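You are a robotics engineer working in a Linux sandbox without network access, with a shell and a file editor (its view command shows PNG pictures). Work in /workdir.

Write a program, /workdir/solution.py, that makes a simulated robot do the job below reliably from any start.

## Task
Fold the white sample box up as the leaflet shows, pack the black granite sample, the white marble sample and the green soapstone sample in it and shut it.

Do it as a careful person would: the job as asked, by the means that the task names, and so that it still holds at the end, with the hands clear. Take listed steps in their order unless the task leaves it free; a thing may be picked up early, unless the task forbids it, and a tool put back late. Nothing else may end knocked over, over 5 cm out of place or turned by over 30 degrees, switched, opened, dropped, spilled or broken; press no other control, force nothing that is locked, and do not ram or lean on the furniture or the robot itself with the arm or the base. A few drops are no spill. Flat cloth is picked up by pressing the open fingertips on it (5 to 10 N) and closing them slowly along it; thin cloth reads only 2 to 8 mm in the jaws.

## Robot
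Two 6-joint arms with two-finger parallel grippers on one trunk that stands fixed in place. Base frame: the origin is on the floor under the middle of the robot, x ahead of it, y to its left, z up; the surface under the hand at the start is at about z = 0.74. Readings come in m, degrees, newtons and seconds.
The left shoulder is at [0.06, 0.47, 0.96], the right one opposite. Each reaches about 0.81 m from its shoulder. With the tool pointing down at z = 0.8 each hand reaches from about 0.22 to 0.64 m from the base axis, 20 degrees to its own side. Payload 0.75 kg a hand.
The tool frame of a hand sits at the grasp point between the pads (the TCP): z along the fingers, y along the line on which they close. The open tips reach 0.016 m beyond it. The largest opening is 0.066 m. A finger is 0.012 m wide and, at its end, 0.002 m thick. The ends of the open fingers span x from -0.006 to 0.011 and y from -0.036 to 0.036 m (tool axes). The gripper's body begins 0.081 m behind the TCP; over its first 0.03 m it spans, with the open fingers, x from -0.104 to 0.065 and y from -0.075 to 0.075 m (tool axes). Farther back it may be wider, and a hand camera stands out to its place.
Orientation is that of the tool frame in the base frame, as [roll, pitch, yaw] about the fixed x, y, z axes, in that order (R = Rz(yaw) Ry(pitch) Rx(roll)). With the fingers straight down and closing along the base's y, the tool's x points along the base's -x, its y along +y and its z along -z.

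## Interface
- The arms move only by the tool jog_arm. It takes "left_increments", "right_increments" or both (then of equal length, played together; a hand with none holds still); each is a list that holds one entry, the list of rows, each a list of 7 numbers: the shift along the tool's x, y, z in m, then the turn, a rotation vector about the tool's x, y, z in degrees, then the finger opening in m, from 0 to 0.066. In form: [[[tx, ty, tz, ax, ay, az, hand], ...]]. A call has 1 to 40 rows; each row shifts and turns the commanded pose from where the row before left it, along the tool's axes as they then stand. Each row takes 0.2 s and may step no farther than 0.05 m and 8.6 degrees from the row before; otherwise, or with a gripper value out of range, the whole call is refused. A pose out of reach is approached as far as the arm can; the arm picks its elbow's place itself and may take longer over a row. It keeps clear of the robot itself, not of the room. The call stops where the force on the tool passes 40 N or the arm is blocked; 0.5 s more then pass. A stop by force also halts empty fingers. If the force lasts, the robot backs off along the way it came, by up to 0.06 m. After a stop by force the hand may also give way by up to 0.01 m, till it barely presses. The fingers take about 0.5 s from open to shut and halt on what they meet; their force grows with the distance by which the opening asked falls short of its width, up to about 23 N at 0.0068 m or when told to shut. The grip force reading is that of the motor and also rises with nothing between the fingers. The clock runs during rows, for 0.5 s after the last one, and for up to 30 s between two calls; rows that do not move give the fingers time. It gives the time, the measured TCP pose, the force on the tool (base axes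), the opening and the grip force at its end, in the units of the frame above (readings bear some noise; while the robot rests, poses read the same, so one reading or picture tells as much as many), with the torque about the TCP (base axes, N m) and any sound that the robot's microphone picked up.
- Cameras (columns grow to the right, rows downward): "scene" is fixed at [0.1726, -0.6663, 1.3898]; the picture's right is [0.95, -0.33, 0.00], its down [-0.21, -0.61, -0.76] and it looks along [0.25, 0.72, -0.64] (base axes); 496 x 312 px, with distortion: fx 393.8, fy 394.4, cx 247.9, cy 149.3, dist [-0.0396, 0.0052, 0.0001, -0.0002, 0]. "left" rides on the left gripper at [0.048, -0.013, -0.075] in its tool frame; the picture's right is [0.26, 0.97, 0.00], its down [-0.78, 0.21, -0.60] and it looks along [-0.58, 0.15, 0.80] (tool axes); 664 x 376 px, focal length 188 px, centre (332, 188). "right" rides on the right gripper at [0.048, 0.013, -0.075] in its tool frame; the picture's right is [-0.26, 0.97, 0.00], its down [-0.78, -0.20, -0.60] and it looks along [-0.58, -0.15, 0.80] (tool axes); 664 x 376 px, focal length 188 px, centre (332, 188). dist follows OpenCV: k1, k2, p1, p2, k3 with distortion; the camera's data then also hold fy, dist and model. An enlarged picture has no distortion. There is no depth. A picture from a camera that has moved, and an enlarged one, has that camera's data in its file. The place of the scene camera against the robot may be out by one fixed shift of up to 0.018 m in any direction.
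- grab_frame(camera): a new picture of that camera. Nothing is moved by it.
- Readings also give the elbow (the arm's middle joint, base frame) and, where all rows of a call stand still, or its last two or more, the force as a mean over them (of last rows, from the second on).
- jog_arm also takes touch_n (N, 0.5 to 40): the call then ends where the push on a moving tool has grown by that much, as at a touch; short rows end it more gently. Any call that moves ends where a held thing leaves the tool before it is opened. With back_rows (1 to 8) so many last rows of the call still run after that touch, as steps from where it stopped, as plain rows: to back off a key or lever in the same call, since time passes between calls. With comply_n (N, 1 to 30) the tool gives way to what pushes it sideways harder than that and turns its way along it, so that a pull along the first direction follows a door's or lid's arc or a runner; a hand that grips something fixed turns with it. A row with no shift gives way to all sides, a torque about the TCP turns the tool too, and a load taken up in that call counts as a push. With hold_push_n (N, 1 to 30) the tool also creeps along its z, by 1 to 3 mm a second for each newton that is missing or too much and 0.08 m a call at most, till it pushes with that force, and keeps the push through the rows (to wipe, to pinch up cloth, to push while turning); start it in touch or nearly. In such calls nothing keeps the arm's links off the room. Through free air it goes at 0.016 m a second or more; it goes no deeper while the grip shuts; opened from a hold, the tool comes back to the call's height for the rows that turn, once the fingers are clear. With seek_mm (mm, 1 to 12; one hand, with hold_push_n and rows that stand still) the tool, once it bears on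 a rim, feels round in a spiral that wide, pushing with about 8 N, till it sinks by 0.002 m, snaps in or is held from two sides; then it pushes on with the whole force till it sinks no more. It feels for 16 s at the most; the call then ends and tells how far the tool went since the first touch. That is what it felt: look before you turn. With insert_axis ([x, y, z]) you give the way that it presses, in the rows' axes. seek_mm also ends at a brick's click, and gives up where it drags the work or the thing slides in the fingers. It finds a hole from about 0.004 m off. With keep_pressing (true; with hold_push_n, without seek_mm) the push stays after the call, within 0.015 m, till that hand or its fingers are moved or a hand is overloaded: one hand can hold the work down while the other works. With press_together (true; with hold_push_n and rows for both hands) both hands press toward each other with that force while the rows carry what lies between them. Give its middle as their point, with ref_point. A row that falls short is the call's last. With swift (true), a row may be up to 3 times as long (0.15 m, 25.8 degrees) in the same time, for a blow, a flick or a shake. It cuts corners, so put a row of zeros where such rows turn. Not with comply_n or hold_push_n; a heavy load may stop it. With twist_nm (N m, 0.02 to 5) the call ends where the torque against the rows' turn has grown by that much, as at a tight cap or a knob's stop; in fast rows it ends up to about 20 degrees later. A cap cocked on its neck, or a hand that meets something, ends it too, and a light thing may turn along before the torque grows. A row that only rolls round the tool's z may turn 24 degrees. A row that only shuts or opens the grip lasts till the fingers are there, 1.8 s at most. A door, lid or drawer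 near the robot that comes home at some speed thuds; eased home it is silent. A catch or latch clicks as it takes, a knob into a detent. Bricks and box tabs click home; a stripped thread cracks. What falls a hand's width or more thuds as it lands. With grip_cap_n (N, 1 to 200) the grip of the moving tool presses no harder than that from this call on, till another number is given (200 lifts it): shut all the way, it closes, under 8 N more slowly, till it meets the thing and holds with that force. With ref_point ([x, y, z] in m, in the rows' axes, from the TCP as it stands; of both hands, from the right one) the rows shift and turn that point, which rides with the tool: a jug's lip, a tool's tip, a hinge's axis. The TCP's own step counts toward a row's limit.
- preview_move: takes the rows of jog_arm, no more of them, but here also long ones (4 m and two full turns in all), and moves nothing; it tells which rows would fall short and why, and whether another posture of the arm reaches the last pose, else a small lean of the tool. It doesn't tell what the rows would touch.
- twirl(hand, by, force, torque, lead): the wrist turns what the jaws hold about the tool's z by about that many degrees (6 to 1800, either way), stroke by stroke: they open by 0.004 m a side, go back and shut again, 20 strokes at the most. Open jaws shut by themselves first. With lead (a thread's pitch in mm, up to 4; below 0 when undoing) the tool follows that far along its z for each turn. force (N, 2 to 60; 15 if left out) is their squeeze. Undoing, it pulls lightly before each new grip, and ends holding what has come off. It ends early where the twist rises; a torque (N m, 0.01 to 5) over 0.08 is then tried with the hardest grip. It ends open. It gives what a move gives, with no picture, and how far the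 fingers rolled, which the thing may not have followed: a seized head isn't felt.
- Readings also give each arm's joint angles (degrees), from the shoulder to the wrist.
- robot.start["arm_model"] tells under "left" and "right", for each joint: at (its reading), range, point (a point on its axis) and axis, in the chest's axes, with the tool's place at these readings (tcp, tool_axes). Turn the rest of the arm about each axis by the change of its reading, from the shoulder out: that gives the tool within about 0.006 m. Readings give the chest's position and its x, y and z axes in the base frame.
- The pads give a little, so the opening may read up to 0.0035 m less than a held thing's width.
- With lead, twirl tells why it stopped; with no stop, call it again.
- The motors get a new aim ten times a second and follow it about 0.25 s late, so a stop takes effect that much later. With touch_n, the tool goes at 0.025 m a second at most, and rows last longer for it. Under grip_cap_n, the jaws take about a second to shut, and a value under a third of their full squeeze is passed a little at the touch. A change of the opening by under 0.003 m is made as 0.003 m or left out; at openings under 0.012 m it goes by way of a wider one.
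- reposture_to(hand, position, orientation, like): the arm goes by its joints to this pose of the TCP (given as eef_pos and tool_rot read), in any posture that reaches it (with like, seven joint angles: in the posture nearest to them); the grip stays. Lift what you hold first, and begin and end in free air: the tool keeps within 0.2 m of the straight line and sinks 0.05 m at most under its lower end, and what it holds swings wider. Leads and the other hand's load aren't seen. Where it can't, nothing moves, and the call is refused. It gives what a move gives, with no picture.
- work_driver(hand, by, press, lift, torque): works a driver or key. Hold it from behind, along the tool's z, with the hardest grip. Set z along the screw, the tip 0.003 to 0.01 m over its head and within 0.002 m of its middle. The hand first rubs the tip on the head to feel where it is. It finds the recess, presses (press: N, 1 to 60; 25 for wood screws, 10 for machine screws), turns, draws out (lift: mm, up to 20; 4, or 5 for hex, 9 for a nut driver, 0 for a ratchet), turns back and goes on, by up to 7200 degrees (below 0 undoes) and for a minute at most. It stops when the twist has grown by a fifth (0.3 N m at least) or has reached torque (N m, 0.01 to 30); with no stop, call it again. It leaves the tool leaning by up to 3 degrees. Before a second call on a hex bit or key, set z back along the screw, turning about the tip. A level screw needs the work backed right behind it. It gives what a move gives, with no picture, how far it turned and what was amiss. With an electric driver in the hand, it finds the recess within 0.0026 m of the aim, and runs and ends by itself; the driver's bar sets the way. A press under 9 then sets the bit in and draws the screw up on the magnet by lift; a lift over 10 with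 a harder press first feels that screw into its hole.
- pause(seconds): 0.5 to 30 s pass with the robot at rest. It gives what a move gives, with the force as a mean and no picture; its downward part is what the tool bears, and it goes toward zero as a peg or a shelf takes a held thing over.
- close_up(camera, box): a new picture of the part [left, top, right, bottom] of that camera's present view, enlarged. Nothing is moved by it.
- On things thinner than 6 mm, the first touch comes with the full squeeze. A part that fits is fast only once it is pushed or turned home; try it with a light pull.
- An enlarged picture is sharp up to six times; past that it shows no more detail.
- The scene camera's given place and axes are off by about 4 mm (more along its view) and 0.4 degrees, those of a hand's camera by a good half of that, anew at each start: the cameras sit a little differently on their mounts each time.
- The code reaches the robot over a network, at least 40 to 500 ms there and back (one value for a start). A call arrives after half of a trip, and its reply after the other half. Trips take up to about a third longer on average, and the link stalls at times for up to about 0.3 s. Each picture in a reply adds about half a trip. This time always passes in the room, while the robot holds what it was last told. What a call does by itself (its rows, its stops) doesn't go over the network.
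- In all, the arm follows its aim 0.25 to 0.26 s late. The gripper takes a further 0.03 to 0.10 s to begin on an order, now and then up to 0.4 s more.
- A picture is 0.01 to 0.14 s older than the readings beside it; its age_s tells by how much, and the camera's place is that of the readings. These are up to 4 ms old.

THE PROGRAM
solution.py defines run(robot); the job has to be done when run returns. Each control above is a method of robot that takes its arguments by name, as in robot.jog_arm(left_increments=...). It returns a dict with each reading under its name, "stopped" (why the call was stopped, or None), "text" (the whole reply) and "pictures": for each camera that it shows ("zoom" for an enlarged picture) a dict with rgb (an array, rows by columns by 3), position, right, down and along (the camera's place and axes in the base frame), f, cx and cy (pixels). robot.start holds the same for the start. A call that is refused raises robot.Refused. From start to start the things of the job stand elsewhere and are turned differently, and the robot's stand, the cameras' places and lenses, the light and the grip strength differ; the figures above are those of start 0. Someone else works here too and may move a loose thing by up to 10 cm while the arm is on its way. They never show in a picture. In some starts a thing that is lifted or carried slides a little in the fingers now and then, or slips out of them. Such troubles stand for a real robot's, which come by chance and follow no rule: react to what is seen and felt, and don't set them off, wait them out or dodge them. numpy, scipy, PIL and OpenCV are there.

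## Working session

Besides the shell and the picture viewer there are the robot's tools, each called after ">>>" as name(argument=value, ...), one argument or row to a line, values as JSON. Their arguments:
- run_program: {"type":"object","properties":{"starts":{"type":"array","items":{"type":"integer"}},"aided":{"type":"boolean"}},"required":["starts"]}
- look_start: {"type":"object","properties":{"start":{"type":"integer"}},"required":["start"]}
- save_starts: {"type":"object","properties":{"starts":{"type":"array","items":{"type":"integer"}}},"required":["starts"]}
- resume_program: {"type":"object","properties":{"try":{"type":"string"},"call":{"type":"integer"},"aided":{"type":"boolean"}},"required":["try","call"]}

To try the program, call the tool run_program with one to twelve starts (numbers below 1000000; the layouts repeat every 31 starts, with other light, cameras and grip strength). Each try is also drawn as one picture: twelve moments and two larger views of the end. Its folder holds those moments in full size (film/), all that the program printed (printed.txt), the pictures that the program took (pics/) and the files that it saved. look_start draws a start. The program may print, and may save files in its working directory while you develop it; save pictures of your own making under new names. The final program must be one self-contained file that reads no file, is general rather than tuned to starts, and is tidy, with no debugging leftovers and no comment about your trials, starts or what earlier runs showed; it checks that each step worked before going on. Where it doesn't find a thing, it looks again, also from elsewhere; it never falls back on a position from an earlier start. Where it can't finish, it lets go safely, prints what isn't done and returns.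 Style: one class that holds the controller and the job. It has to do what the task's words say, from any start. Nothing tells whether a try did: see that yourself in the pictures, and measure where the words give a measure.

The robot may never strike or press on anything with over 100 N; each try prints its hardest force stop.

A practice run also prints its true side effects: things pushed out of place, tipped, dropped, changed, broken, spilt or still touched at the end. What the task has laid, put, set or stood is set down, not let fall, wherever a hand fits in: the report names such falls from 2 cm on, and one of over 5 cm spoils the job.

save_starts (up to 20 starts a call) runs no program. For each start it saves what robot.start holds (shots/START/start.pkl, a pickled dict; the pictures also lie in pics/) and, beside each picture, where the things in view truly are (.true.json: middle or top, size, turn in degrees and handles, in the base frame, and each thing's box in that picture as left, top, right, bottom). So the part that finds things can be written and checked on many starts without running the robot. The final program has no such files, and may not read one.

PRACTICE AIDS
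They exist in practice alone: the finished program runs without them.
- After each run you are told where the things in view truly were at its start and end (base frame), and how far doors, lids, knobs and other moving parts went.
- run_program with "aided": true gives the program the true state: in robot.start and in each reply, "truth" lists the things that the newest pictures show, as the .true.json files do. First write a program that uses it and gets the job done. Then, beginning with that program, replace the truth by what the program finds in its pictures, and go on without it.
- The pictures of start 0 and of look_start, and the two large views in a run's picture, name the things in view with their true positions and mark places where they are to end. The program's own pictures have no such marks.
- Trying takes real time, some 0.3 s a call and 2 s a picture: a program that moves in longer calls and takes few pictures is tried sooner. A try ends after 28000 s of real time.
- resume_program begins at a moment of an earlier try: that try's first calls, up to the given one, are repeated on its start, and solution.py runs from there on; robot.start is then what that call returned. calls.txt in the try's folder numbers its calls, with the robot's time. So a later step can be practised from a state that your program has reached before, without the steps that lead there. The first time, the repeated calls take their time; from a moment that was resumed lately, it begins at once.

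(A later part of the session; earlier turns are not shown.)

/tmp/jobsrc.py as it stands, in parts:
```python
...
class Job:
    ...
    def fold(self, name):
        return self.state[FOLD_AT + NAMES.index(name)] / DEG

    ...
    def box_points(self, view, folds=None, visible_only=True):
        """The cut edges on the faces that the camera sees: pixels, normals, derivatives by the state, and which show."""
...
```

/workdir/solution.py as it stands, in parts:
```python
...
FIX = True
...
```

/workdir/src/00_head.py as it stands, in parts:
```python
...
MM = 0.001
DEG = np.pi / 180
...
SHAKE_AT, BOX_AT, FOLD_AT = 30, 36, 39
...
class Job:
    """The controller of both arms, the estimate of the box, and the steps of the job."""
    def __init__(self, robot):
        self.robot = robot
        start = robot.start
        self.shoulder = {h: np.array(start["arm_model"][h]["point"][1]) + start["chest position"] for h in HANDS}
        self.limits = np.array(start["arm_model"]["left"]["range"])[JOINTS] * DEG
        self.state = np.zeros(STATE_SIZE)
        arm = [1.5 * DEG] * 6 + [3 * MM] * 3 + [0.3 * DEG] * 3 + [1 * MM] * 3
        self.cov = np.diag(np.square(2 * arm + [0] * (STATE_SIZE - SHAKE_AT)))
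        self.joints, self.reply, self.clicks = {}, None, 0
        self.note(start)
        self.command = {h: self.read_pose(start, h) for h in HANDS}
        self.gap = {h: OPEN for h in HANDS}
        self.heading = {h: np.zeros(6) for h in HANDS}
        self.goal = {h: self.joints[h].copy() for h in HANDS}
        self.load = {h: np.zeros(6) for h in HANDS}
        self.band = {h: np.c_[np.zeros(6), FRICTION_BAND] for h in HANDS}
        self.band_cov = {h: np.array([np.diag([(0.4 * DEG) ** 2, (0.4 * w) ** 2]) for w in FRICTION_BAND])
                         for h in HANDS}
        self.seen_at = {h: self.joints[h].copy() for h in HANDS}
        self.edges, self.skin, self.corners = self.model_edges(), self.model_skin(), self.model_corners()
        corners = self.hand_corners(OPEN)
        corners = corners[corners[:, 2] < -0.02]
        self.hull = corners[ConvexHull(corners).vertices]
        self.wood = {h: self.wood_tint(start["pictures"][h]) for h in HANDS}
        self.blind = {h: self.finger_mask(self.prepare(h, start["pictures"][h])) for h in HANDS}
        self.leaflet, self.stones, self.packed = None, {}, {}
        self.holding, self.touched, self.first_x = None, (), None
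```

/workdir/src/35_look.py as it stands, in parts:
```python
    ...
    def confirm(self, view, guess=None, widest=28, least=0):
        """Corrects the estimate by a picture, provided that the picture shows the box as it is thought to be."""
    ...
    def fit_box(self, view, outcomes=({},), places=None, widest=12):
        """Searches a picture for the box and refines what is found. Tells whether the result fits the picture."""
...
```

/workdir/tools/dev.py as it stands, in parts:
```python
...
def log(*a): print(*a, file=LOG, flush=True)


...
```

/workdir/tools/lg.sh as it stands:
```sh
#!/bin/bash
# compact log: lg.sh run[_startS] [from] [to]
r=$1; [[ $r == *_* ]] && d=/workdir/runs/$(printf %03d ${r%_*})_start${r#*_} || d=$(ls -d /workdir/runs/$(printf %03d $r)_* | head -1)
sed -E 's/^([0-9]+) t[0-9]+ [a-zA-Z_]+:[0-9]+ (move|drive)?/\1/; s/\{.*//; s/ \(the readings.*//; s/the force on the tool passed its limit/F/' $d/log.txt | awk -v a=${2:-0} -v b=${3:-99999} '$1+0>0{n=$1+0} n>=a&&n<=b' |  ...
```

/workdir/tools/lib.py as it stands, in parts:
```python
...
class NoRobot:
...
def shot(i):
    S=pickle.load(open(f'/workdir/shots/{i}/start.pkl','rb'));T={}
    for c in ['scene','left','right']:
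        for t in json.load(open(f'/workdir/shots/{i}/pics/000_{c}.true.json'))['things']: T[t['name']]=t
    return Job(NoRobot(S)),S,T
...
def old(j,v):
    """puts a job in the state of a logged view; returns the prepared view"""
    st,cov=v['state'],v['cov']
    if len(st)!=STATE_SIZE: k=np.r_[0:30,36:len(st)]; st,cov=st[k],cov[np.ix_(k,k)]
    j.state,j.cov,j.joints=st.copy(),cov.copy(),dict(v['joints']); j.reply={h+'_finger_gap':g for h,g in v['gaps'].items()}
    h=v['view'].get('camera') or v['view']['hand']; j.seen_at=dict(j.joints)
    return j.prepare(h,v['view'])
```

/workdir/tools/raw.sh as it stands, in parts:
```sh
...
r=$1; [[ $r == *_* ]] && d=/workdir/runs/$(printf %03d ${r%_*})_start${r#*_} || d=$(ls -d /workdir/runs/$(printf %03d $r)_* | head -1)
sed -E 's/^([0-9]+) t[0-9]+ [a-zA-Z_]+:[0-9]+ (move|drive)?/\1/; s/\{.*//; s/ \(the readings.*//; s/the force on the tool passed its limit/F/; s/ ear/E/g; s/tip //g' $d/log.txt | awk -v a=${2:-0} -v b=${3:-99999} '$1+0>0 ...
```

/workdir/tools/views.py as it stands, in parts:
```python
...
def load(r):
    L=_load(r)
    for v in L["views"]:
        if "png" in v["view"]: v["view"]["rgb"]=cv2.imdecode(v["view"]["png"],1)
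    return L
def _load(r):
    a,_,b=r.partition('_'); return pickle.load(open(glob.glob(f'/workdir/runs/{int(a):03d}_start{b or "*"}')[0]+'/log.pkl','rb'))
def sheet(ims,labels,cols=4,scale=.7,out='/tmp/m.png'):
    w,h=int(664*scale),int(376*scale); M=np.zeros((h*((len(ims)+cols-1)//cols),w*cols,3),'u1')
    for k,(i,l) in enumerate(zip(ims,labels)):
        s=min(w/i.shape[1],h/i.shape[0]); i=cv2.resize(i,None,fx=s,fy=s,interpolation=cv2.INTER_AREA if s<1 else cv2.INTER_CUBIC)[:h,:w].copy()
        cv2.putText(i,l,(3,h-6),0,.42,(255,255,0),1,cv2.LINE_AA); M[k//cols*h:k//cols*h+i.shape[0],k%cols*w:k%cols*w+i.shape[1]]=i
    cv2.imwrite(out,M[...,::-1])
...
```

```bash
cd /workdir; sed -n 1,125p src/25_find.py; cat tools/lib.py tools/views.py
```

```text
    # ---------------------------------------------------------------- finding things by their silhouettes

    def robot_solids(self):
        """The robot as convex solids, each given by its corners."""
        solids = [cuboid((-0.2, -0.6, TABLE), (BODY_FRONT, 0.6, BODY_TOP - 0.03))]
        for hand in HANDS:
            pose, points, _ = self.true_chain(hand)
            parts = self.finger_solids(self.opening(hand))
            parts += [cuboid(*block) * MM for block in HAND_BLOCKS[:1] + HAND_BLOCKS[2:]]
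            solids += [carry(pose, part) for part in parts]
            ball = cuboid([-0.035] * 3, [0.035] * 3)
            solids += [np.vstack([points[k] + ball, points[k + 1] + ball]) for k in (1, 2)]
        return solids

    def finger_solids(self, gap):
        corners = self.hand_corners(gap)[-8 * len(FINGER):]
        return [corners[corners[:, 1] * s > -1e-9] for s in (1, -1)]

    def finger_mask(self, view):
        """The pixels of a hand's camera that its own open fingers hide."""
        mask = self.cover(view, self.finger_solids(OPEN), camera=self.mount(view["hand"]))
        mask[-50:] = True
        return mask

    def stone_solids(self, without=None):
        return [carry(pose, cuboid(-STONE / 2, STONE / 2)) for name, pose in self.stones.items() if name != without]

    @staticmethod
    def leaflet_solid(pose):
        return carry(pose, cuboid((-LEAFLET[0] / 2, 0, -2 * MM), (LEAFLET[0] / 2, LEAFLET[1], 0)))

    def cover(self, view, solids, rim=0, camera=None):
        """The pixels that convex solids cover, with a rim of so many pixels."""
        camera = self.camera(view)[0] if camera is None else camera
        mask = np.zeros(view["grey"].shape, "u1")
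        for corners in solids:
            depth = (corners - camera[:3, 3]) @ camera[:3, 2] - 10 * MM
            front, behind = corners[depth > 0], corners[depth <= 0]
            if len(front):
                share = depth[depth > 0, None] / (depth[depth > 0, None] - depth[depth <= 0])
                cuts = front[:, None] + share[..., None] * (behind - front[:, None])
                pixels = self.project(view, camera, np.vstack([front, cuts.reshape(-1, 3)]))[0]
                cv2.fillConvexPoly(mask, cv2.convexHull(np.round(pixels * 8).astype("i4")), 1, shift=3)
        return (cv2.dilate(mask, np.ones((2 * rim + 1,) * 2, "u1")) if rim else mask) > 0

    def draw_box(self, view, camera, place=None, folds=None):
        """The box as the camera would see it: 1 on its white faces, 0 on its cut edges and all round it."""
        shift = np.eye(4) if place is None else flat_frame(*place) @ np.linalg.inv(self.box())
        poses = self.panel_poses(folds)
        owner, flat, starts, cut = self.corners
        poses = (shift @ np.array([poses[name] for name in NAMES]))[owner]
        lower = np.einsum("nij,nj->ni", poses[:, :3, :3], flat[:, 0]) + poses[:, :3, 3]
        outward = np.einsum("nij,nj->ni", poses[:, :3, :3], flat[:, 1])
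        sight = camera[:3, 3] - lower
        near = (np.sum(sight * poses[:, :3, 2], 1) > CARD / 2)[:, None]
        faces = lower + np.array([near, ~near]) * poses[:, :3, 2] * CARD
        pixels = np.round(self.project(view, camera, faces)[0] * 8).astype("i4")
        striped = cut & (np.sum(sight * outward, 1) > 0)
        following = np.arange(1, len(owner) + 1)
        following[starts[1:] - 1] = starts[:-1]
        stripes = np.stack([pixels[0], pixels[0, following], pixels[1, following], pixels[1]], 1)
        mask = np.zeros(view["grey"].shape, "u1")
        for k in np.argsort(np.maximum.reduceat(faces[..., 2].max(0), starts[:-1])):
            own = slice(starts[k], starts[k + 1])
            for stripe in stripes[own][striped[own]]:
                cv2.fillConvexPoly(mask, stripe, 0, shift=3)
            cv2.fillPoly(mask, [pixels[0, own]], 1, shift=3)
        return mask

    @staticmethod
    def model_corners():
        """The corners of all panels: panel number, place and outward normal, each panel's first, and which start a cut."""
        owner, flat, cut = [], [], []
        for number, (_, _, _, outline, uncut) in enumerate(PANELS.values()):
            corners = np.c_[outline, np.zeros(len(outline))] * MM
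            following = np.roll(corners, -1, 0)
            sense = np.sign(np.cross(corners, following)[:, 2].sum())
            flat += zip(corners, sense * np.cross(unit(following - corners), EZ))
            owner += [number] * len(corners)
            cut += [k not in uncut for k in range(len(corners))]
        return np.array(owner), np.array(flat), np.searchsorted(owner, np.arange(len(PANELS) + 1)), np.array(cut)

    @staticmethod
    def support(evidence, mask):
        """The sum of the evidence under a mask."""
        x, y, width, height = cv2.boundingRect(mask.view("u1"))
        part = np.s_[y:y + height, x:x + width]
        return float(np.einsum("ij,ij->", evidence[part], mask[part].astype("f4")))

    def card_evidence(self, view):
        """How much each pixel speaks for the box's card; nothing where other things are known to be."""
        others = self.stone_solids() + ([] if self.leaflet is None else [self.leaflet_solid(self.leaflet)])
        camera = self.camera(view)[0]
        unknown = view["robot"] | self.cover(view, others, 2)
        rows, columns = np.indices(unknown.shape)
        rays = np.dstack([(np.dstack([columns, rows]) - view["centre"]) / view["focal"], np.ones(unknown.shape)])
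        fall = np.maximum(-rays @ camera[2, :3], 0.5)
        area = ((camera[2, 3] - TABLE - 0.02) / view["focal"] / MM) ** 2 / fall ** 2
        return (view["card"] * ~unknown * area).astype("f4"), camera

    def search_box(self, view, outcomes=({},), places=None):
        """The place of the box and the angles of its loose folds that explain a picture best.

        outcomes give the loose folds with the angles that they may be expected at; places are where the box may be.
        """
        evidence, camera = self.card_evidence(view)
        known = self.state[BOX_AT:BOX_AT + 3]
        spread = np.maximum(np.sqrt(np.diag(self.cov)[BOX_AT:BOX_AT + 3]), (4 * MM, 4 * MM, 1.5 * DEG))

        def score(place, folds):
            change = np.r_[(place - known) / spread, [(folds[name] - expected[name]) / 10 for name in folds]]
            return self.support(evidence, self.draw_box(view, camera, place, folds)) - 25 * np.log1p(change ** 2).sum()

        def settle_place(start, size=0.004, halvings=2):
            return climb(lambda place: score(place, folds), start, size * np.array([1, 1, 5]), halvings)

        found = []
        for expected in outcomes:
            place, folds = known, dict(expected)
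            if places is not None:
                likely = sorted(places, key=lambda start: -score(start, folds))[:8]
                place = max((settle_place(start, 0.024, 3) for start in likely), key=lambda fit: fit[1])[0]
            for step, reach in ((3, 240), (1.5, 9)):
                for k, name in enumerate(expected):
"""offline harness: the Job class without a robot"""
import glob,pickle,json,sys,time,numpy as np
sys.path.insert(0,'/workdir/tools')
from views import load,sheet
src="".join(open(f).read() for f in sorted(glob.glob('/workdir/src/*.py')))
open('/tmp/jobsrc.py','w').write(src+"\nVERBOSE=[0]\ndef log(*a):\n    if VERBOSE[0]: print(*a)\n")
sys.path.insert(0,'/tmp')
from jobsrc import *
np.set_printoptions(precision=1, suppress=True, linewidth=200)
class NoRobot:
    def __init__(s,start): s.start=start
def shot(i):
    S=pickle.load(open(f'/workdir/shots/{i}/start.pkl','rb'));T={}
    for c in ['scene','left','right']:
        for t in json.load(open(f'/workdir/shots/{i}/pics/000_{c}.true.json'))['things']: T[t['name']]=t
    return Job(NoRobot(S)),S,T
def overlay(rgb,*masks):
    im=rgb.copy()
    for m,c in zip(masks,((255,0,0),(0,255,0),(0,120,255),(255,0,255),(255,255,0),(0,255,255))):
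        m=m.astype('u1'); im[(m-cv2.erode(m,np.ones((3,3),'u1')))>0]=c
    return im
def ev(e): return np.repeat((np.clip(e,-1,1)*127+128).astype('u1')[...,None],3,2)
def old(j,v):
    """puts a job in the state of a logged view; returns the prepared view"""
    st,cov=v['state'],v['cov']
    if len(st)!=STATE_SIZE: k=np.r_[0:30,36:len(st)]; st,cov=st[k],cov[np.ix_(k,k)]
    j.state,j.cov,j.joints=st.copy(),cov.copy(),dict(v['joints']); j.reply={h+'_finger_gap':g for h,g in v['gaps'].items()}
    h=v['view'].get('camera') or v['view']['hand']; j.seen_at=dict(j.joints)
    return j.prepare(h,v['view'])
"""views.py RUN_START idx... -> /tmp/m.png"""
import pickle,sys,glob,numpy as np,cv2
def load(r):
    L=_load(r)
    for v in L["views"]:
        if "png" in v["view"]: v["view"]["rgb"]=cv2.imdecode(v["view"]["png"],1)
    return L
def _load(r):
    a,_,b=r.partition('_'); return pickle.load(open(glob.glob(f'/workdir/runs/{int(a):03d}_start{b or "*"}')[0]+'/log.pkl','rb'))
def sheet(ims,labels,cols=4,scale=.7,out='/tmp/m.png'):
    w,h=int(664*scale),int(376*scale); M=np.zeros((h*((len(ims)+cols-1)//cols),w*cols,3),'u1')
    for k,(i,l) in enumerate(zip(ims,labels)):
        s=min(w/i.shape[1],h/i.shape[0]); i=cv2.resize(i,None,fx=s,fy=s,interpolation=cv2.INTER_AREA if s<1 else cv2.INTER_CUBIC)[:h,:w].copy()
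        cv2.putText(i,l,(3,h-6),0,.42,(255,255,0),1,cv2.LINE_AA); M[k//cols*h:k//cols*h+i.shape[0],k%cols*w:k%cols*w+i.shape[1]]=i
    cv2.imwrite(out,M[...,::-1])
if __name__=='__main__':
    ims,ls=[],[]
    for a in sys.argv[1:]:
        r,_,idx=a.partition(':'); V=load(r)['views']
        for k in eval(f'np.r_[{idx}]'): ims.append(V[k]['view']['rgb']); ls.append(f"{r}:{k} n{V[k]['n']}")
    sheet(ims,ls)
```

```bash
cd /workdir; cat > tools/rv.py <<'E'
"""rv.py RUN_START:idx,... [cols=N] [scale=S] [q]: replays the fit of logged views and draws it"""
import sys; sys.path.insert(0,'/workdir/tools')
from lib import *
_L={}
def job_at(r,k):
    if r not in _L: _L.clear(); _L[r]=load(r); L=_L[r]; L['job']=Job(NoRobot(L['start'])) if 'arm_model' in L['start'] else shot(0)[0]; L['job'].wood=L['wood']
    L=_L[r]; j=L['job']; v=L['views'][k]; j.stones,j.leaflet,j.packed=dict(v['stones']),v['leaflet'],{}
    return j,old(j,v),v
def errs(j,v,least=2.5):
    t=v['box']; e=np.r_[(j.state[BOX_AT:BOX_AT+2]-t[0][:2])/MM,(j.state[BOX_AT+2]/DEG-t[1]+180)%360-180] if t else None
    return e,{n:round(j.fold(n)-a) for n,a in v['truth'].items() if abs(j.fold(n)-a)>least}
def replay(r,k):
    j,view,v=job_at(r,k); out={}
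    obs=Job.observe
    def spy(view,*a): out['sf']=obs(j,view,*a); out['state']=j.state.copy(); return out['sf']
    j.observe=spy
    if 'fit' in v:
        st,cov,oc,a=v['fit']; j.state,j.cov=st.copy(),cov.astype(float); ok=j.fit_box(view,oc,*a)
    else: ok=j.confirm(view)
    del j.observe
    j.state=out.get('state',j.state)
    return j,view,v,ok,out.get('sf')
def picture(j,view,v,sf):
    im=cv2.resize(v['view']['rgb'],None,fx=2,fy=2,interpolation=cv2.INTER_CUBIC); px=j.box_points(view,visible_only=False)[0]
    for p,s,f in zip(px,*sf):
        if s: cv2.circle(im,tuple(np.round((p*2+.5)*8).astype(int)),14,(0,200,0) if f else (255,0,0),-1,cv2.LINE_AA,3)
    return im
if __name__=='__main__':
    o=dict(a.split('=') for a in sys.argv[1:] if '=' in a); ims,ls=[],[]
    for a in sys.argv[1:]:
        if ':' not in a: continue
        r,_,idx=a.partition(':')
        for k in eval(f'np.r_[{idx}]'):
            j,view,v,ok,sf=replay(r,k); print(r,k,'fit' if 'fit' in v else 'confirm',ok,(sf[0]&sf[1]).sum(),sf[0].sum(),*errs(j,v))
            ims.append(picture(j,view,v,sf)); ls.append(f'{r}:{k}')
    sheet(ims,ls,int(o.get('cols',2)),float(o.get('scale',1.2)))
E
python3 tools/rv.py 48_0:30,32,33,35
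```

```text
48_0 30 fit True 171 233 [-5.3 -1.   0.1] {}
48_0 32 fit True 180 316 [-4.4  0.8 -0.2] {'front': 4, 'top': 8, 'inner': -9, 'front earL': -3}
48_0 33 confirm False 93 277 [-4.6 -0.5 -0.2] {'front': 3, 'top': 8, 'front earL': -3}
48_0 35 confirm False 94 198 [-4.  -0.4 -0.4] {'front earL': -3}
```

View /tmp/m.png

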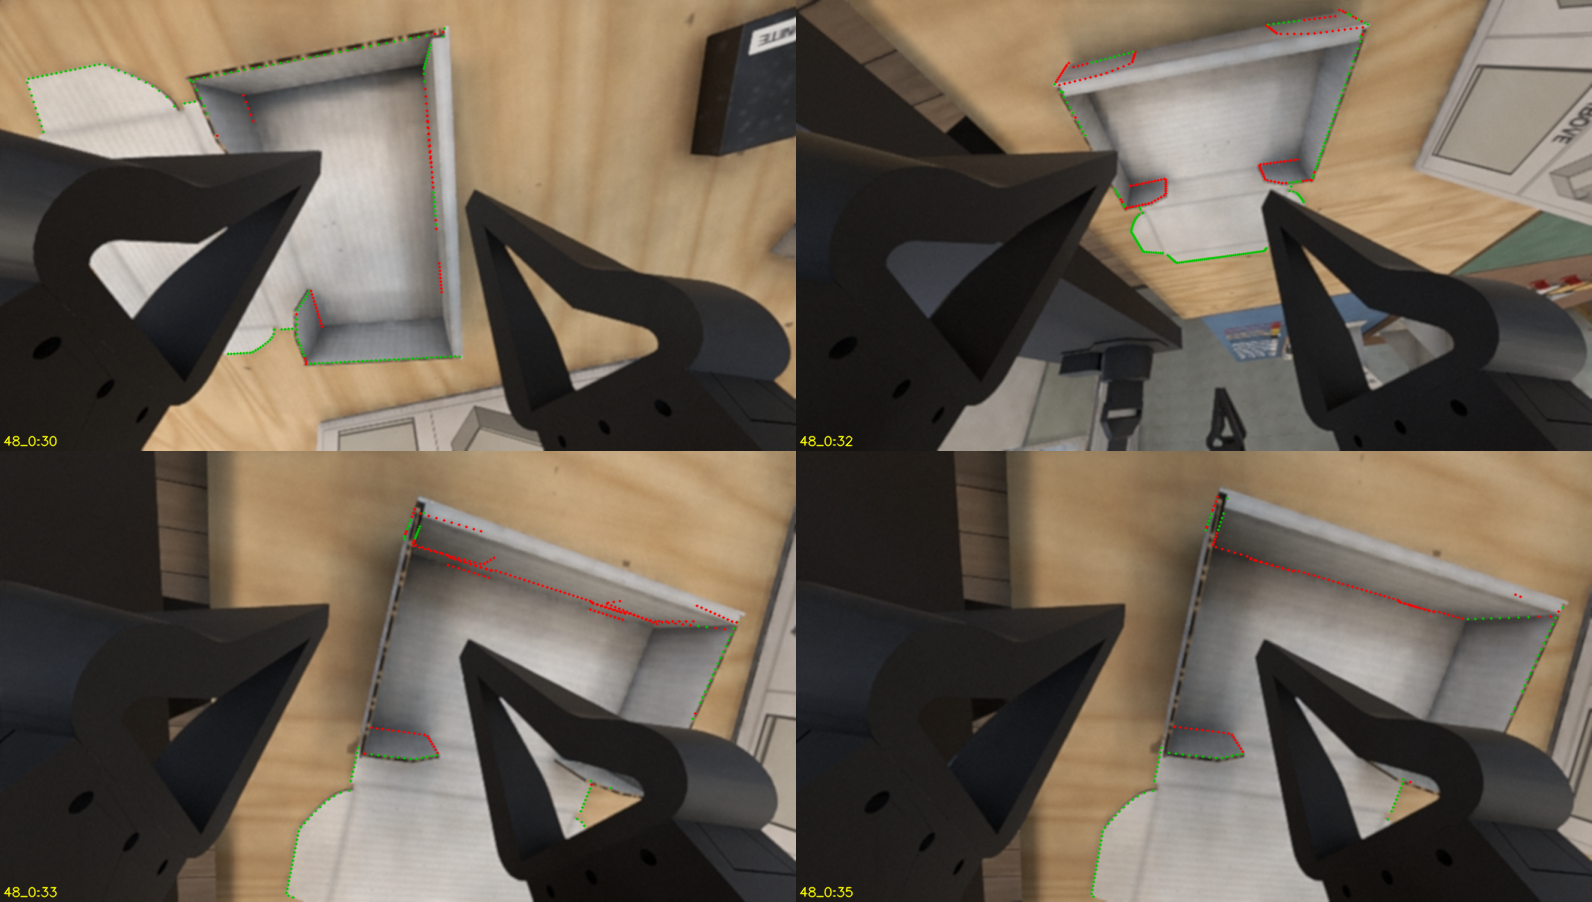

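```bash
cd /workdir; f(){ awk -v a=$2 -v b=$3 '$1+0>0{n=$1+0} n>=a&&n<=b' runs/048_start$1/log.txt | grep -E "tuck|press|^==|UPSET|choose" | sed -E 's/^([0-9]+) t[0-9]+ [a-zA-Z_<>]+:[0-9]+ /\1 /; s/ \(the readings.*//; s/  */ /g' | cut -c1-170; }; f 2 222 268; echo; f 26 222 262; echo; f 0 203 222
```

```text
222 tuck R tip 18,-65,5 miss -2,2,-0 F -8,-4,4 g28.4 front=88.6 top=96.8 box 407,-46,7 
223 tuck R tip 18,-66,4 miss -2,0,-1 F -0,2,5 g21.5 top=84.8 inner=79.2 
224 tuck R tip 19,-69,4 miss -1,-2,-1 F -5,-3,5 g13.9 top=71.0 inner=102.8 box 407,-46,8 
225 tuck R tip 19,-70,4 miss -1,-3,-1 F -3,-2,5 g8.4 front=90.4 top=69.8 inner=110.3 box 407,-45,8 
226 set_gap R tip 19,-70,4 miss -1,-3,-1 F -3,-2,6 g8.4 
227 tuck R tip 19,-70,4 miss -1,-3,-1 F -3,-2,12 g8.4 box 407,-44,8 
228 tuck R tip 21,-50,10 miss 1,-3,2 F -11,-10,3 g66.1 inner=108.1 box 406,-44,9 
229 tuck R tip 19,-52,93 miss -1,-5,-5 F -0,-1,-6 g66.1 
230 let_go L tip -109,-5,10 miss 1,-1,1 F 3,-3,-3 g1.7 box 406,-43,8 
232 let_go L tip -111,-2,61 miss -2,2,-5 F 1,-0,-6 g49.6 
== click the tabs home 0
 choose right [ 0. 0. -10.] room 49.6 False False
238 set_up right 
239 press_tabs R tip -2,-70,49 miss -2,-3,1 F -2,-2,14 g0.0 inner=107.1 box 407,-43,8 
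240 press_tabs R tip -2,-70,49 miss -2,-3,1 F 1,1,20 g0.0 sideL=88.3 
241 press_tabs R tip -2,-70,49 miss -2,-3,1 F 4,3,28 g0.0 
242 press_tabs R tip -2,-70,49 miss -2,-3,1 F 1,-0,34 g0.0 front=89.6 top=70.8 
243 press_tabs R tip -2,-70,75 miss -2,-3,-3 F -0,-1,-6 g0.0 box 407,-43,9 
== click the tabs home 1
 choose right [-1.8 2.3 -9.6] room 5.8 False False
248 set_up right 
249 press_tabs R tip 59,-68,49 miss -1,-1,1 F 5,3,14 g0.0 
250 press_tabs R tip 59,-68,48 miss -1,-1,0 F -11,-6,21 g0.0 
251 press_tabs R tip 59,-68,48 miss -1,-1,0 F 8,3,28 g0.0 inner=106.1 box 407,-42,9 
252 press_tabs R tip 59,-68,48 miss -1,-1,0 F 9,4,36 g0.0 
253 press_tabs R tip 58,-68,71 miss -2,-1,-7 F 0,-1,-5 g0.0 
== click the tabs home 2
 choose right [-3.7 2.6 -8.9] room 6.5 False False
258 set_up right 
259 press_tabs R tip -59,-70,50 miss 1,-3,2 F -2,-4,13 g0.0 
260 press_tabs R tip -59,-69,50 miss 1,-2,2 F -1,-3,22 g0.0 
261 press_tabs R tip -59,-69,50 miss 1,-2,2 F 4,-1,28 g0.0 
262 press_tabs R tip -59,-69,50 miss 1,-2,2 F 1,-2,36 g0.0 
263 press_tabs R tip -61,-67,75 miss -1,-0,-3 F -1,-0,-5 g0.0 
== click the tabs home 3
 choose right [ 0. 0. -10.] room 49.7 False False
268 set_up right 

222 clamp R tip -112,-5,10 miss -0,-1,-1 F -2,-7,-1 g1.8 front=42.5 sideL=90.0 front earL=86.5 box 419,50,153 
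223 clamp R tip -112,-4,10 miss -0,-0,3 F -3,-11,23 g1.8 
224 let_go R tip -111,-4,9 miss 0,0,-0 F 1,2,0 g1.8 box 418,50,152 
226 let_go R tip -111,0,56 miss 1,4,-11 F -1,-3,-4 g49.9 
 choose right (0, -27, 1, 0) room 12.3 False False
230 clamp R tip 110,-0,5 miss -2,4,-5 F 2,9,5 g59.8 
231 clamp R tip 109,-3,7 miss -3,1,-3 F -0,-3,-0 g1.8 sideR=88.9 front earR=85.3 box 421,48,152 
232 clamp R tip 108,-3,7 miss -3,1,0 F -1,8,25 g1.8 
 choose left (-20, 0, 1) room 13.6 False False
234 set_up left 
235 tuck L tip -22,-162,52 miss -2,2,1 F -1,1,2 g43.7 
236 tuck L tip -16,-65,55 miss 4,1,-5 F 14,-7,7 g43.2 front=90.6 top=27.7 inner=35.3 front earR=90.1 sideL=87.1 front earL=90.2 
237 tuck L tip -21,-70,15 miss -1,-4,3 F 13,2,8 g41.1 front=88.6 top=97.5 inner=60.4 sideR=89.9 sideL=90.0 
238 tuck L tip -18,-65,4 miss 2,2,-1 F 11,3,8 g37.2 top=96.6 inner=61.5 box 422,49,153 
239 tuck L tip -18,-61,3 miss 2,6,-2 F -8,2,7 g28.3 top=93.3 inner=63.3 box 422,51,153 
240 tuck L tip -18,-62,3 miss 2,4,-2 F 13,-4,3 g22.6 top=88.3 inner=74.0 box 422,50,153 
241 tuck L tip -19,-67,3 miss 1,-0,-2 F -3,1,1 g11.4 front=89.7 top=69.9 inner=107.6 !! stopped in row 2 (left hand): the held thing left the tool; the commanded pose is 
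UPSET a move was stopped
== click the tabs home 0
 choose left [ 0. 0. -10.] room 50.2 False False
253 set_up left 
 choose left [ 0. 0. -10.] room 50.2 False False
257 set_up left 
 choose left [ 0. 0. -10.] room 50.2 False False
261 set_up left 

203 tuck L tip -20,-63,4 miss 0,3,-1 F -0,1,4 g27.7 box 406,53,175 
204 tuck L tip -20,-63,4 miss 0,3,-1 F 1,1,6 g24.5 top=94.6 inner=64.5 
205 tuck L tip -20,-65,4 miss 0,2,-1 F -3,2,2 g22.0 top=86.4 inner=76.8 sideL=89.1 
206 tuck L tip -20,-67,4 miss -0,0,-1 F 4,-2,4 g16.9 top=75.4 inner=94.2 
207 set_gap L tip -21,-70,4 miss -1,-3,-1 F 4,-2,7 g8.6 front=90.0 top=71.2 inner=109.0 box 406,52,174 
208 tuck L tip -21,-70,3 miss -1,-3,-1 F 4,-3,15 g8.6 
209 tuck L tip -22,-49,7 miss -2,-2,-1 F 10,-9,3 g65.9 top=76.6 inner=102.2 box 405,49,173 
210 tuck L tip -20,-51,90 miss -0,-4,-8 F -1,1,-6 g65.9 top=77.4 
211 let_go R tip 109,-2,5 miss -2,2,-4 F -3,-5,-4 g2.2 inner=101.3 box 406,50,173 
213 let_go R tip 109,-3,62 miss -2,2,-5 F -1,0,-6 g49.7 
== click the tabs home 0
 choose left [ 0. 0. -10.] room 49.8 False False
219 set_up left 
220 press_tabs L tip 1,-69,49 miss 1,-2,1 F 2,-2,11 g0.0 top=80.7 inner=98.3 box 407,49,173 !! heard: click, click
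221 press_tabs L tip 2,-69,74 miss 2,-2,-4 F -0,1,-5 g0.0 
```

```bash
cd /workdir; cat > tools/sum.sh <<'E'
#!/bin/bash
# sum.sh RUN_START [from] [to]: tasks, stops, failed looks and fixes
r=$1; d=/workdir/runs/$(printf %03d ${r%_*})_start${r#*_}
awk -v a=${2:-0} -v b=${3:-99999} '$1+0>0{n=$1+0; t=$2} n>=a&&n<=b{ if($1=="=="){printf "%s %s %s\n",n,t,$0} else if($1=="seen"){split($2,p,"/"); if(p[1]<0.72*p[2]||$0~/: -?([89]|[0-9][0-9]+)[,}]/)print} else if($1=="station"){ s=$0; gsub(/[][]/," ",s); split(s,q," "); if(q[2]!=q[5])print} else if($0~/!!|FIX|END|stone err/)print}' $d/log.txt | sed -E "s/^([0-9]+) t[0-9]+ [a-zA-Z_<>]+:[0-9]+ /\1 /; s/ \(the readings.*//; s/stopped in row [0-9]+ \(([a-z]+) hand\): the/\1/; s/on the tool passed its limit //; s/  */ /g; s/'//g" | cut -c1-170 | awk '/ == /{sub(/ == (fold )?the /," "); printf "%s%s;", (p?" ":""), $0; p=1; next} {if(p)print ""; p=0; print} END{if(p)print ""}'
E
chmod +x tools/sum.sh; for s in 26 2 15; do echo "#### $s"; tools/sum.sh 48_$s 0 250; done
```

```text
#### 26
 stone err [8. 2. 0.] 2
 stone err [11.5 -0.5 0. ] -1
 stone err [6. 1. 0.] 0
 stone err [7. 0.5 0. ] -1
 stone err [ 5. -1. 0.] -1
16 t48 sideR 0; 40 t110 == place the box 0;
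 station [453.6 12.9 161.8] [440. 50. 145.] 1.13 1.62
52 t143 sideL 0;
 seen 195/220 v14 [ 6.4 -1.1 0.1] {back earL: -26}
FIX [ 6.4 -1.1 0.1] {back earL: -26}
77 t203 sideL 1; 88 t227 == place the box 0;
 station [440.5 48.4 145.3] [440. 50. 166.] 2.17 2.54
100 t276 front earR 0; 113 t310 front earL 0; 127 t349 back earL 0;
 seen 12/23 v23 [ 5.1 -3. -0.3] {}
141 t389 back earR 0; 156 t438 inner 0;
173 pinch L tip 21,-136,22 miss -1,-7,4 F 0,-0,-0 g58.2 !! left force at 43 N
178 t494 inner 1;
 seen 171/281 v31 [ 4.6 -0.7 -0.4] {front: -4, top: 26, inner: 8}
FIX [ 4.6 -0.7 -0.4] {top: 26}
206 t562 == tuck the inner wall down 0;
 station [441.6 47.3 165.6] [420. 50. 152.] 2.50 2.73
 seen 265/374 v33 [ 4.5 -1.4 -0.5] {sideR: -17, back earR: 3}
FIX [ 4.5 -1.4 -0.5] {sideR: -17}
 seen 61/85 v34 [ 5.1 -2.9 -0.3] {back earR: 3}
 seen 61/89 v35 [ 6.2 -1.3 0.4] {back earR: 3, front earL: -8}
 seen 47/51 v36 [ 3.5 2.2 -0. ] {back earR: 3, front earL: -8}
241 tuck L tip -19,-67,3 miss 1,-0,-2 F -3,1,1 g11.4 front=89.7 top=69.9 inner=107.6 !! left held thing left the tool; the commanded pose is now the measured one
 seen 163/315 v37 [ 3.6 -0.4 0.2] {front: 50, top: -72, inner: -93, front earR: -32, front earL: -15}
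 seen 101/304 v37 [-19.6 -39.2 -0.2] {front: -47, top: -70, inner: -88, sideR: 4, front earR: -91, back earR: -121, sideL: -3, front earL: -93, back earL: -23}
 seen 202/327 v38 [ 5.1 -0.7 -0.1] {front: 52, top: -69, inner: -91, sideR: -17, front earR: -4, back earR: 4, front earL: -8}
FIX [ 5.1 -0.7 -0.1] {front: 52, top: -69, inner: -91, sideR: -17}
250 t673 == click the tabs home 0;
#### 2
 stone err [12. -6. 0.] 0
 stone err [7.5 0.5 0. ] -2
 stone err [-15.5 -1. 0. ] -3
 stone err [ 5. -5.5 0. ] 4
 stone err [ 4.5 -5. 0. ] 0
 stone err [ 1.5 -5. 0. ] 0
14 t40 sideR 0; 42 t109 sideR 1; 53 t134 == place the box 0;
 station [309.1 -4.4 21.8] [400. 0. 35.] -5.00 1.68
65 t175 sideL 0;
78 pinch R tip -123,-25,18 miss -2,-0,2 F 6,2,-2 g60.0 sideL=14.1 !! right force at 43 N
93 hook R tip -68,0,20 miss 0,0,11 F 1,1,4 g20.9 sideL=152.3 front earL=-50.3 back earL=-50.3 box 399,1,35 !! right force at 40 N
 seen 166/256 v16 [ -4.7 -10.3 -0.7] {sideR: -26, front earL: 22, back earL: 22}
FIX [ -4.7 -10.3 -0.7] {sideR: -26, front earL: 22, back earL: 22}
100 t264 == place the box 0;
 station [412.3 8.7 36.3] [400. -50. 7.] -11.81 2.69
 seen 105/132 v17 [-3.4 -8.5 -0.4] {front earR: -12}
110 t307 front earR 0;
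 seen 46/47 v19 [ 2.1 -5.9 0.3] {front earR: -12}
123 t336 front earL 0; 138 t371 back earL 0; 152 t416 back earR 0; 168 t465 inner 0;
 seen 238/335 v29 [ 2. -5.2 -0.2] {front: -14, top: 18, inner: 6}
FIX [ 2. -5.2 -0.2] {front: -14, top: 18}
200 t553 == tuck the inner wall down 0;
 seen 100/138 v31 [ 1.5 -5.9 -0.8] {inner: 4, sideR: -5, front earR: -9}
 seen 66/72 v32 [-1.5 -6.1 -0.9] {inner: 4, front earR: -9, front earL: -5}
235 t632 == click the tabs home 0;
 seen 31/54 v34 [ 1.4 -3.3 0.1] {}
 seen 162/252 v35 [ 0.5 -0.8 -1. ] {top: 18, inner: -18, front earR: 6, front earL: 6}
FIX [ 0.5 -0.8 -1. ] {top: 18, inner: -18}
245 t649 == click the tabs home 1;
#### 15
 stone err [-2. 2. 0.] 9
 stone err [-2. -0.5 0. ] 3
 stone err [ 3.5 -0.5 0. ] 5
 stone err [ 2.5 -5.5 0. ] 5
 stone err [ 3.5 -4. 0. ] -2
16 t48 sideL 0; 44 t120 sideL 1; 55 t141 == place the box 0;
 station [425.2 86.9 192.5] [440. 50. 173.] 1.60 1.61
67 t182 sideR 0;
81 pinch L tip 122,0,18 miss 1,0,2 F -9,9,-3 g60.2 sideR=14.6 !! left force at 40 N
100 t268 == place the box 0;
 station [445.3 49.2 173.9] [400. 50. 166.] 2.38 2.66
112 t315 front earR 0; 125 t346 front earL 0; 139 t381 back earL 0;
 seen 8/18 v24 [-0.7 -4.1 0. ] {}
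153 t424 back earR 0; 168 t466 inner 0;
185 pinch L tip -1,-134,21 miss 3,-5,2 F 5,-2,6 g65.1 top=1.3 inner=9.3 !! left force at 41 N
 seen 187/229 v31 [ 0.7 -3.2 0.3] {front: -4, top: 9}
FIX [ 0.7 -3.2 0.3] {top: 9}
202 t554 == tuck the inner wall down 0;
226 tuck L tip -21,-69,3 miss -1,-2,-2 F -8,4,-0 g11.9 front=89.5 top=77.9 inner=101.0 box 409,52,165 !! left held thing left the tool; the commanded pose is now the meas
 seen 235/347 v35 [-1. -3.1 0.4] {front: -164, top: -81, inner: -91, front earR: -8, front earL: -9}
FIX [-1. -3.1 0.4] {front: -164, top: -81, inner: -91, front earL: -9}
233 t631 == click the tabs home 0;
 seen 110/164 v36 [ 0.5 -2.2 0.4] {front earR: -8}
237 press_tabs L tip 3,-68,48 miss 3,-1,0 F -0,1,13 g0.0 top=83.3 inner=95.8 box 410,52,165 !! heard: click, click
 seen 166/211 v37 [ 0.5 -3. 0.2] {top: 5, inner: -6, front earR: -8, front earL: -4}
240 t647 == place the box 0;
 station [410.5 49. 165.2] [480. 50. 166.] 4.00 5.72
 seen 43/121 v38 [ 2.5 -0.9 0.4] {top: 5, inner: -6, front earR: -8, front earL: -3}
 seen 156/278 v39 [-0. -4.7 0.5] {top: 5, inner: -6, front earR: -8}
 seen 158/261 v40 [ 0.9 -3.3 0.4] {top: 5, inner: -6, front earR: -11, front earL: -4, back earL: -3}
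```

```bash
cd /workdir; sed -n 125,135p src/25_find.py; python3 - <<'E'
import sys; sys.path.insert(0,'tools')
from views import _load
for s in (0,26,2,15):
    V=_load(f'48_{s}')['views']; last={}; o=''
    for k,v in enumerate(V):
        ch={n:round(a) for n,a in v['truth'].items() if abs(a-last.get(n,0))>3}; last.update(ch)
        if ch and v['truth'].get('inner',0)<60: o+=f" v{k}:"+",".join(f"{n.replace('front ear','fe').replace('back ear','be')}={a}" for n,a in ch.items())
    print(s,o)
E
for s in 26 2; do tools/lg.sh 48_$s 178 200 | grep hook | cut -c1-120; done
```

```text
                for k, name in enumerate(expected):
                    low, high = FOLD_RANGE[name[:4]]
                    angles = np.arange(max(low, folds[name] - reach), min(high, folds[name] + reach), step)
                    folds[name] = max([folds[name], *angles], key=lambda angle: score(place, {**folds, name: angle}))
                    place = settle_place(place)[0] if k == 0 else place
            found.append((*settle_place(place), folds))
        place, _, folds = max(found, key=lambda fit: fit[1])
        return place, folds

    def search_leaflet(self, views):
        """The pose of the leaflet, a sheet that leans back from its foot: paper inside its lower edges, wood outside."""
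0  v8:sideL=16 v9:sideL=82,feL=-34,beL=-34 v11:sideR=16 v12:sideR=86,feR=-23 v13:beR=-23 v15:feL=-29 v16:sideR=77,feR=81 v18:feL=80 v20:sideL=63,beL=92 v22:sideR=65,beR=93 v24:inner=9 v26:front=45,top=4 v28:sideL=82 v29:sideR=90,feR=86
26  v8:sideR=14 v9:sideR=82,feR=-37,beR=-37 v13:sideL=12 v14:sideL=78,feL=-14,beL=-14 v16:sideL=89,feL=-38,beL=-38 v20:feR=84 v22:sideL=82,feL=78 v24:beL=92 v25:sideL=71 v26:sideR=62,beR=92 v28:inner=5 v30:inner=13 v31:front=45 v33:sideR=81 v35:feL=85 v36:sideR=89,sideL=89
2  v7:sideR=13 v8:sideR=81,feR=-28,beR=-28 v10:sideR=90,feR=-40,beR=-40 v14:sideL=14 v16:sideL=87,feL=-22,beL=-22 v20:sideR=82,feR=77 v22:sideL=78,feL=81 v24:sideL=61,beL=92 v26:beR=90 v27:sideR=72 v28:inner=10 v29:front=44 v31:sideR=90,feR=86 v32:sideL=90,feL=86
15  v8:sideL=13 v9:sideL=80,feL=-22,beL=-22 v11:sideL=88,feL=-38,beL=-38 v15:sideR=15 v17:sideR=82,feR=-37,beR=-37 v21:feR=83 v23:sideL=81,feL=77 v25:beL=93 v26:sideL=68 v27:sideR=62,beR=93 v29:inner=9 v31:front=44 v33:sideL=86,feL=82 v34:sideR=89
195hook R tip -17,-108,67 miss 0,-1,-2 F 0,-4,-6 g45.2 front=32.2 top=12.9 inner=24.8 
196hook R tip -16,-53,89 miss 1,-1,2 F -6,-9,2 g36.0 front=76.8 top=11.1 inner=22.4 front earR=84.7 front earL=82.5 
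197hook R tip -16,-35,86 miss 1,-1,2 F -7,-9,2 g33.3 front=90.6 front earR=93.6 front earL=96.9 
198hook R tip -18,-44,114 miss -1,-3,-4 F -0,-0,-5 g33.1 front=43.7 top=3.0 inner=11.9 front earR=76.7 front earL=81.3 
```

```bash
cd /workdir; for s in 0 26 2 15; do tools/lg.sh 48_$s 0 110 | grep -E "hook.*side.=1[2-9][0-9]" | cut -c1-100; done; tools/lg.sh 48_15 70 83 | cut -c1-120
```

```text
40hook L tip -73,-0,25 miss -2,-0,1 F -7,-3,11 g28.1 sideL=138.1 front earL=-5.4 back earL=-5.4 
41hook L tip -73,0,20 miss -5,0,11 F -11,-5,28 g21.2 sideL=149.4 front earL=-34.7 back earL=-34.6 
69hook R tip 71,20,26 miss -1,-0,1 F 18,3,13 g28.8 sideR=140.9 front earR=-10.6 back earR=-10.6 
70hook R tip 69,20,21 miss 1,-1,11 F -8,-1,3 g21.2 sideR=152.8 front earR=-52.7 back earR=-52.7 box 
36hook L tip 71,2,25 miss -1,2,1 F 14,-5,10 g27.3 sideR=141.1 front earR=-13.1 back earR=-13.1 
37hook L tip 66,3,15 miss -2,3,6 F 20,-6,26 g22.1 sideR=160.6 front earR=-72.8 back earR=-72.8 box 4
73hook R tip -79,26,24 miss -7,5,-2 F -9,-3,10 g28.6 sideL=136.7 front earL=-3.1 back earL=-3.1 
74hook R tip -79,25,20 miss -11,5,10 F -13,3,26 g21.8 sideL=146.5 front earL=-25.9 back earL=-25.8 
83hook R tip -77,20,34 miss 3,-0,-1 F -6,-17,-2 g33.5 sideL=122.5 
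84hook R tip -66,22,21 miss 3,1,3 F -8,2,15 g23.7 sideL=155.3 front earL=-56.3 back earL=-56.3 
85hook R tip -65,22,17 miss 3,1,7 F -12,-5,22 g21.1 sideL=161.3 front earL=-78.9 back earL=-78.9 
38hook L tip 75,3,23 miss 3,3,-1 F 7,3,10 g27.5 sideR=139.8 front earR=-10.1 back earR=-10.0 
39hook L tip 75,3,19 miss 7,3,10 F 10,6,27 g20.9 sideR=149.3 front earR=-34.3 back earR=-34.2 box 30
48hook L tip 78,2,28 miss -2,2,-6 F 4,-5,-2 g33.1 sideR=128.6 
49hook L tip 67,2,16 miss -2,2,-0 F 11,-1,15 g23.8 sideR=160.3 front earR=-76.2 back earR=-76.1 
50hook L tip 68,1,15 miss -0,1,6 F 8,14,26 g20.6 sideR=161.3 front earR=-78.9 back earR=-78.9 
92hook R tip -69,-0,26 miss 2,-0,1 F -18,-5,10 g27.8 sideL=139.8 front earL=-8.5 back earL=-8.5 
93hook R tip -68,0,20 miss 0,0,11 F 1,1,4 g20.9 sideL=152.3 front earL=-50.3 back earL=-50.3 box 399
40hook L tip -73,-23,25 miss -2,-2,0 F -18,10,4 g28.0 sideL=138.6 front earL=-6.7 back earL=-6.7 
41hook L tip -73,-23,21 miss -4,-3,12 F -16,4,22 g21.3 sideL=148.2 front earL=-30.6 back earL=-30.5 
50hook L tip -77,-26,29 miss 3,-1,-4 F -13,12,-3 g33.3 sideL=127.9 
51hook L tip -69,-27,20 miss -0,-2,4 F -15,5,16 g24.1 sideL=151.5 front earL=-44.0 back earL=-44.0 
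52hook L tip -68,-27,15 miss 0,-2,6 F -16,6,21 g21.3 sideL=161.0 front earL=-78.2 back earL=-78.1 
96hook L tip 71,1,26 miss -1,1,1 F 15,-9,11 g28.0 sideR=139.7 front earR=-8.2 back earR=-8.2 
97hook L tip 67,1,17 miss -1,1,8 F 16,-7,20 g22.0 sideR=158.5 front earR=-66.6 back earR=-66.5 
 roll -2.7 grip 0.1 force 22
78press L tip 124,-1,6 miss -1,-1,-0 F 14,-10,25 g60.5 sideR=10.7 box 444,54,174 
 roll 5.0 grip 13.4 force 23
79press L tip 122,-1,11 miss -2,-1,-0 F 16,-10,27 g59.5 sideR=23.8 
 roll 14.5 grip 13.0 force 21
80press L tip 119,-1,16 miss -2,-1,-0 F 19,-15,29 g57.0 sideR=39.6 
 roll 26.3 grip 12.7 force 19
81pinch L tip 122,0,18 miss 1,0,2 F -9,9,-3 g60.2 sideR=14.6 !! stopped in row 2 (left hand): F at 40 N
82pinch L tip 122,1,43 miss 0,1,-3 F -11,10,-5 g65.8 box 445,54,174 
83let_go R tip -22,46,54 miss 1,4,-9 F -3,-3,-5 g0.0 box 444,53,174 
```

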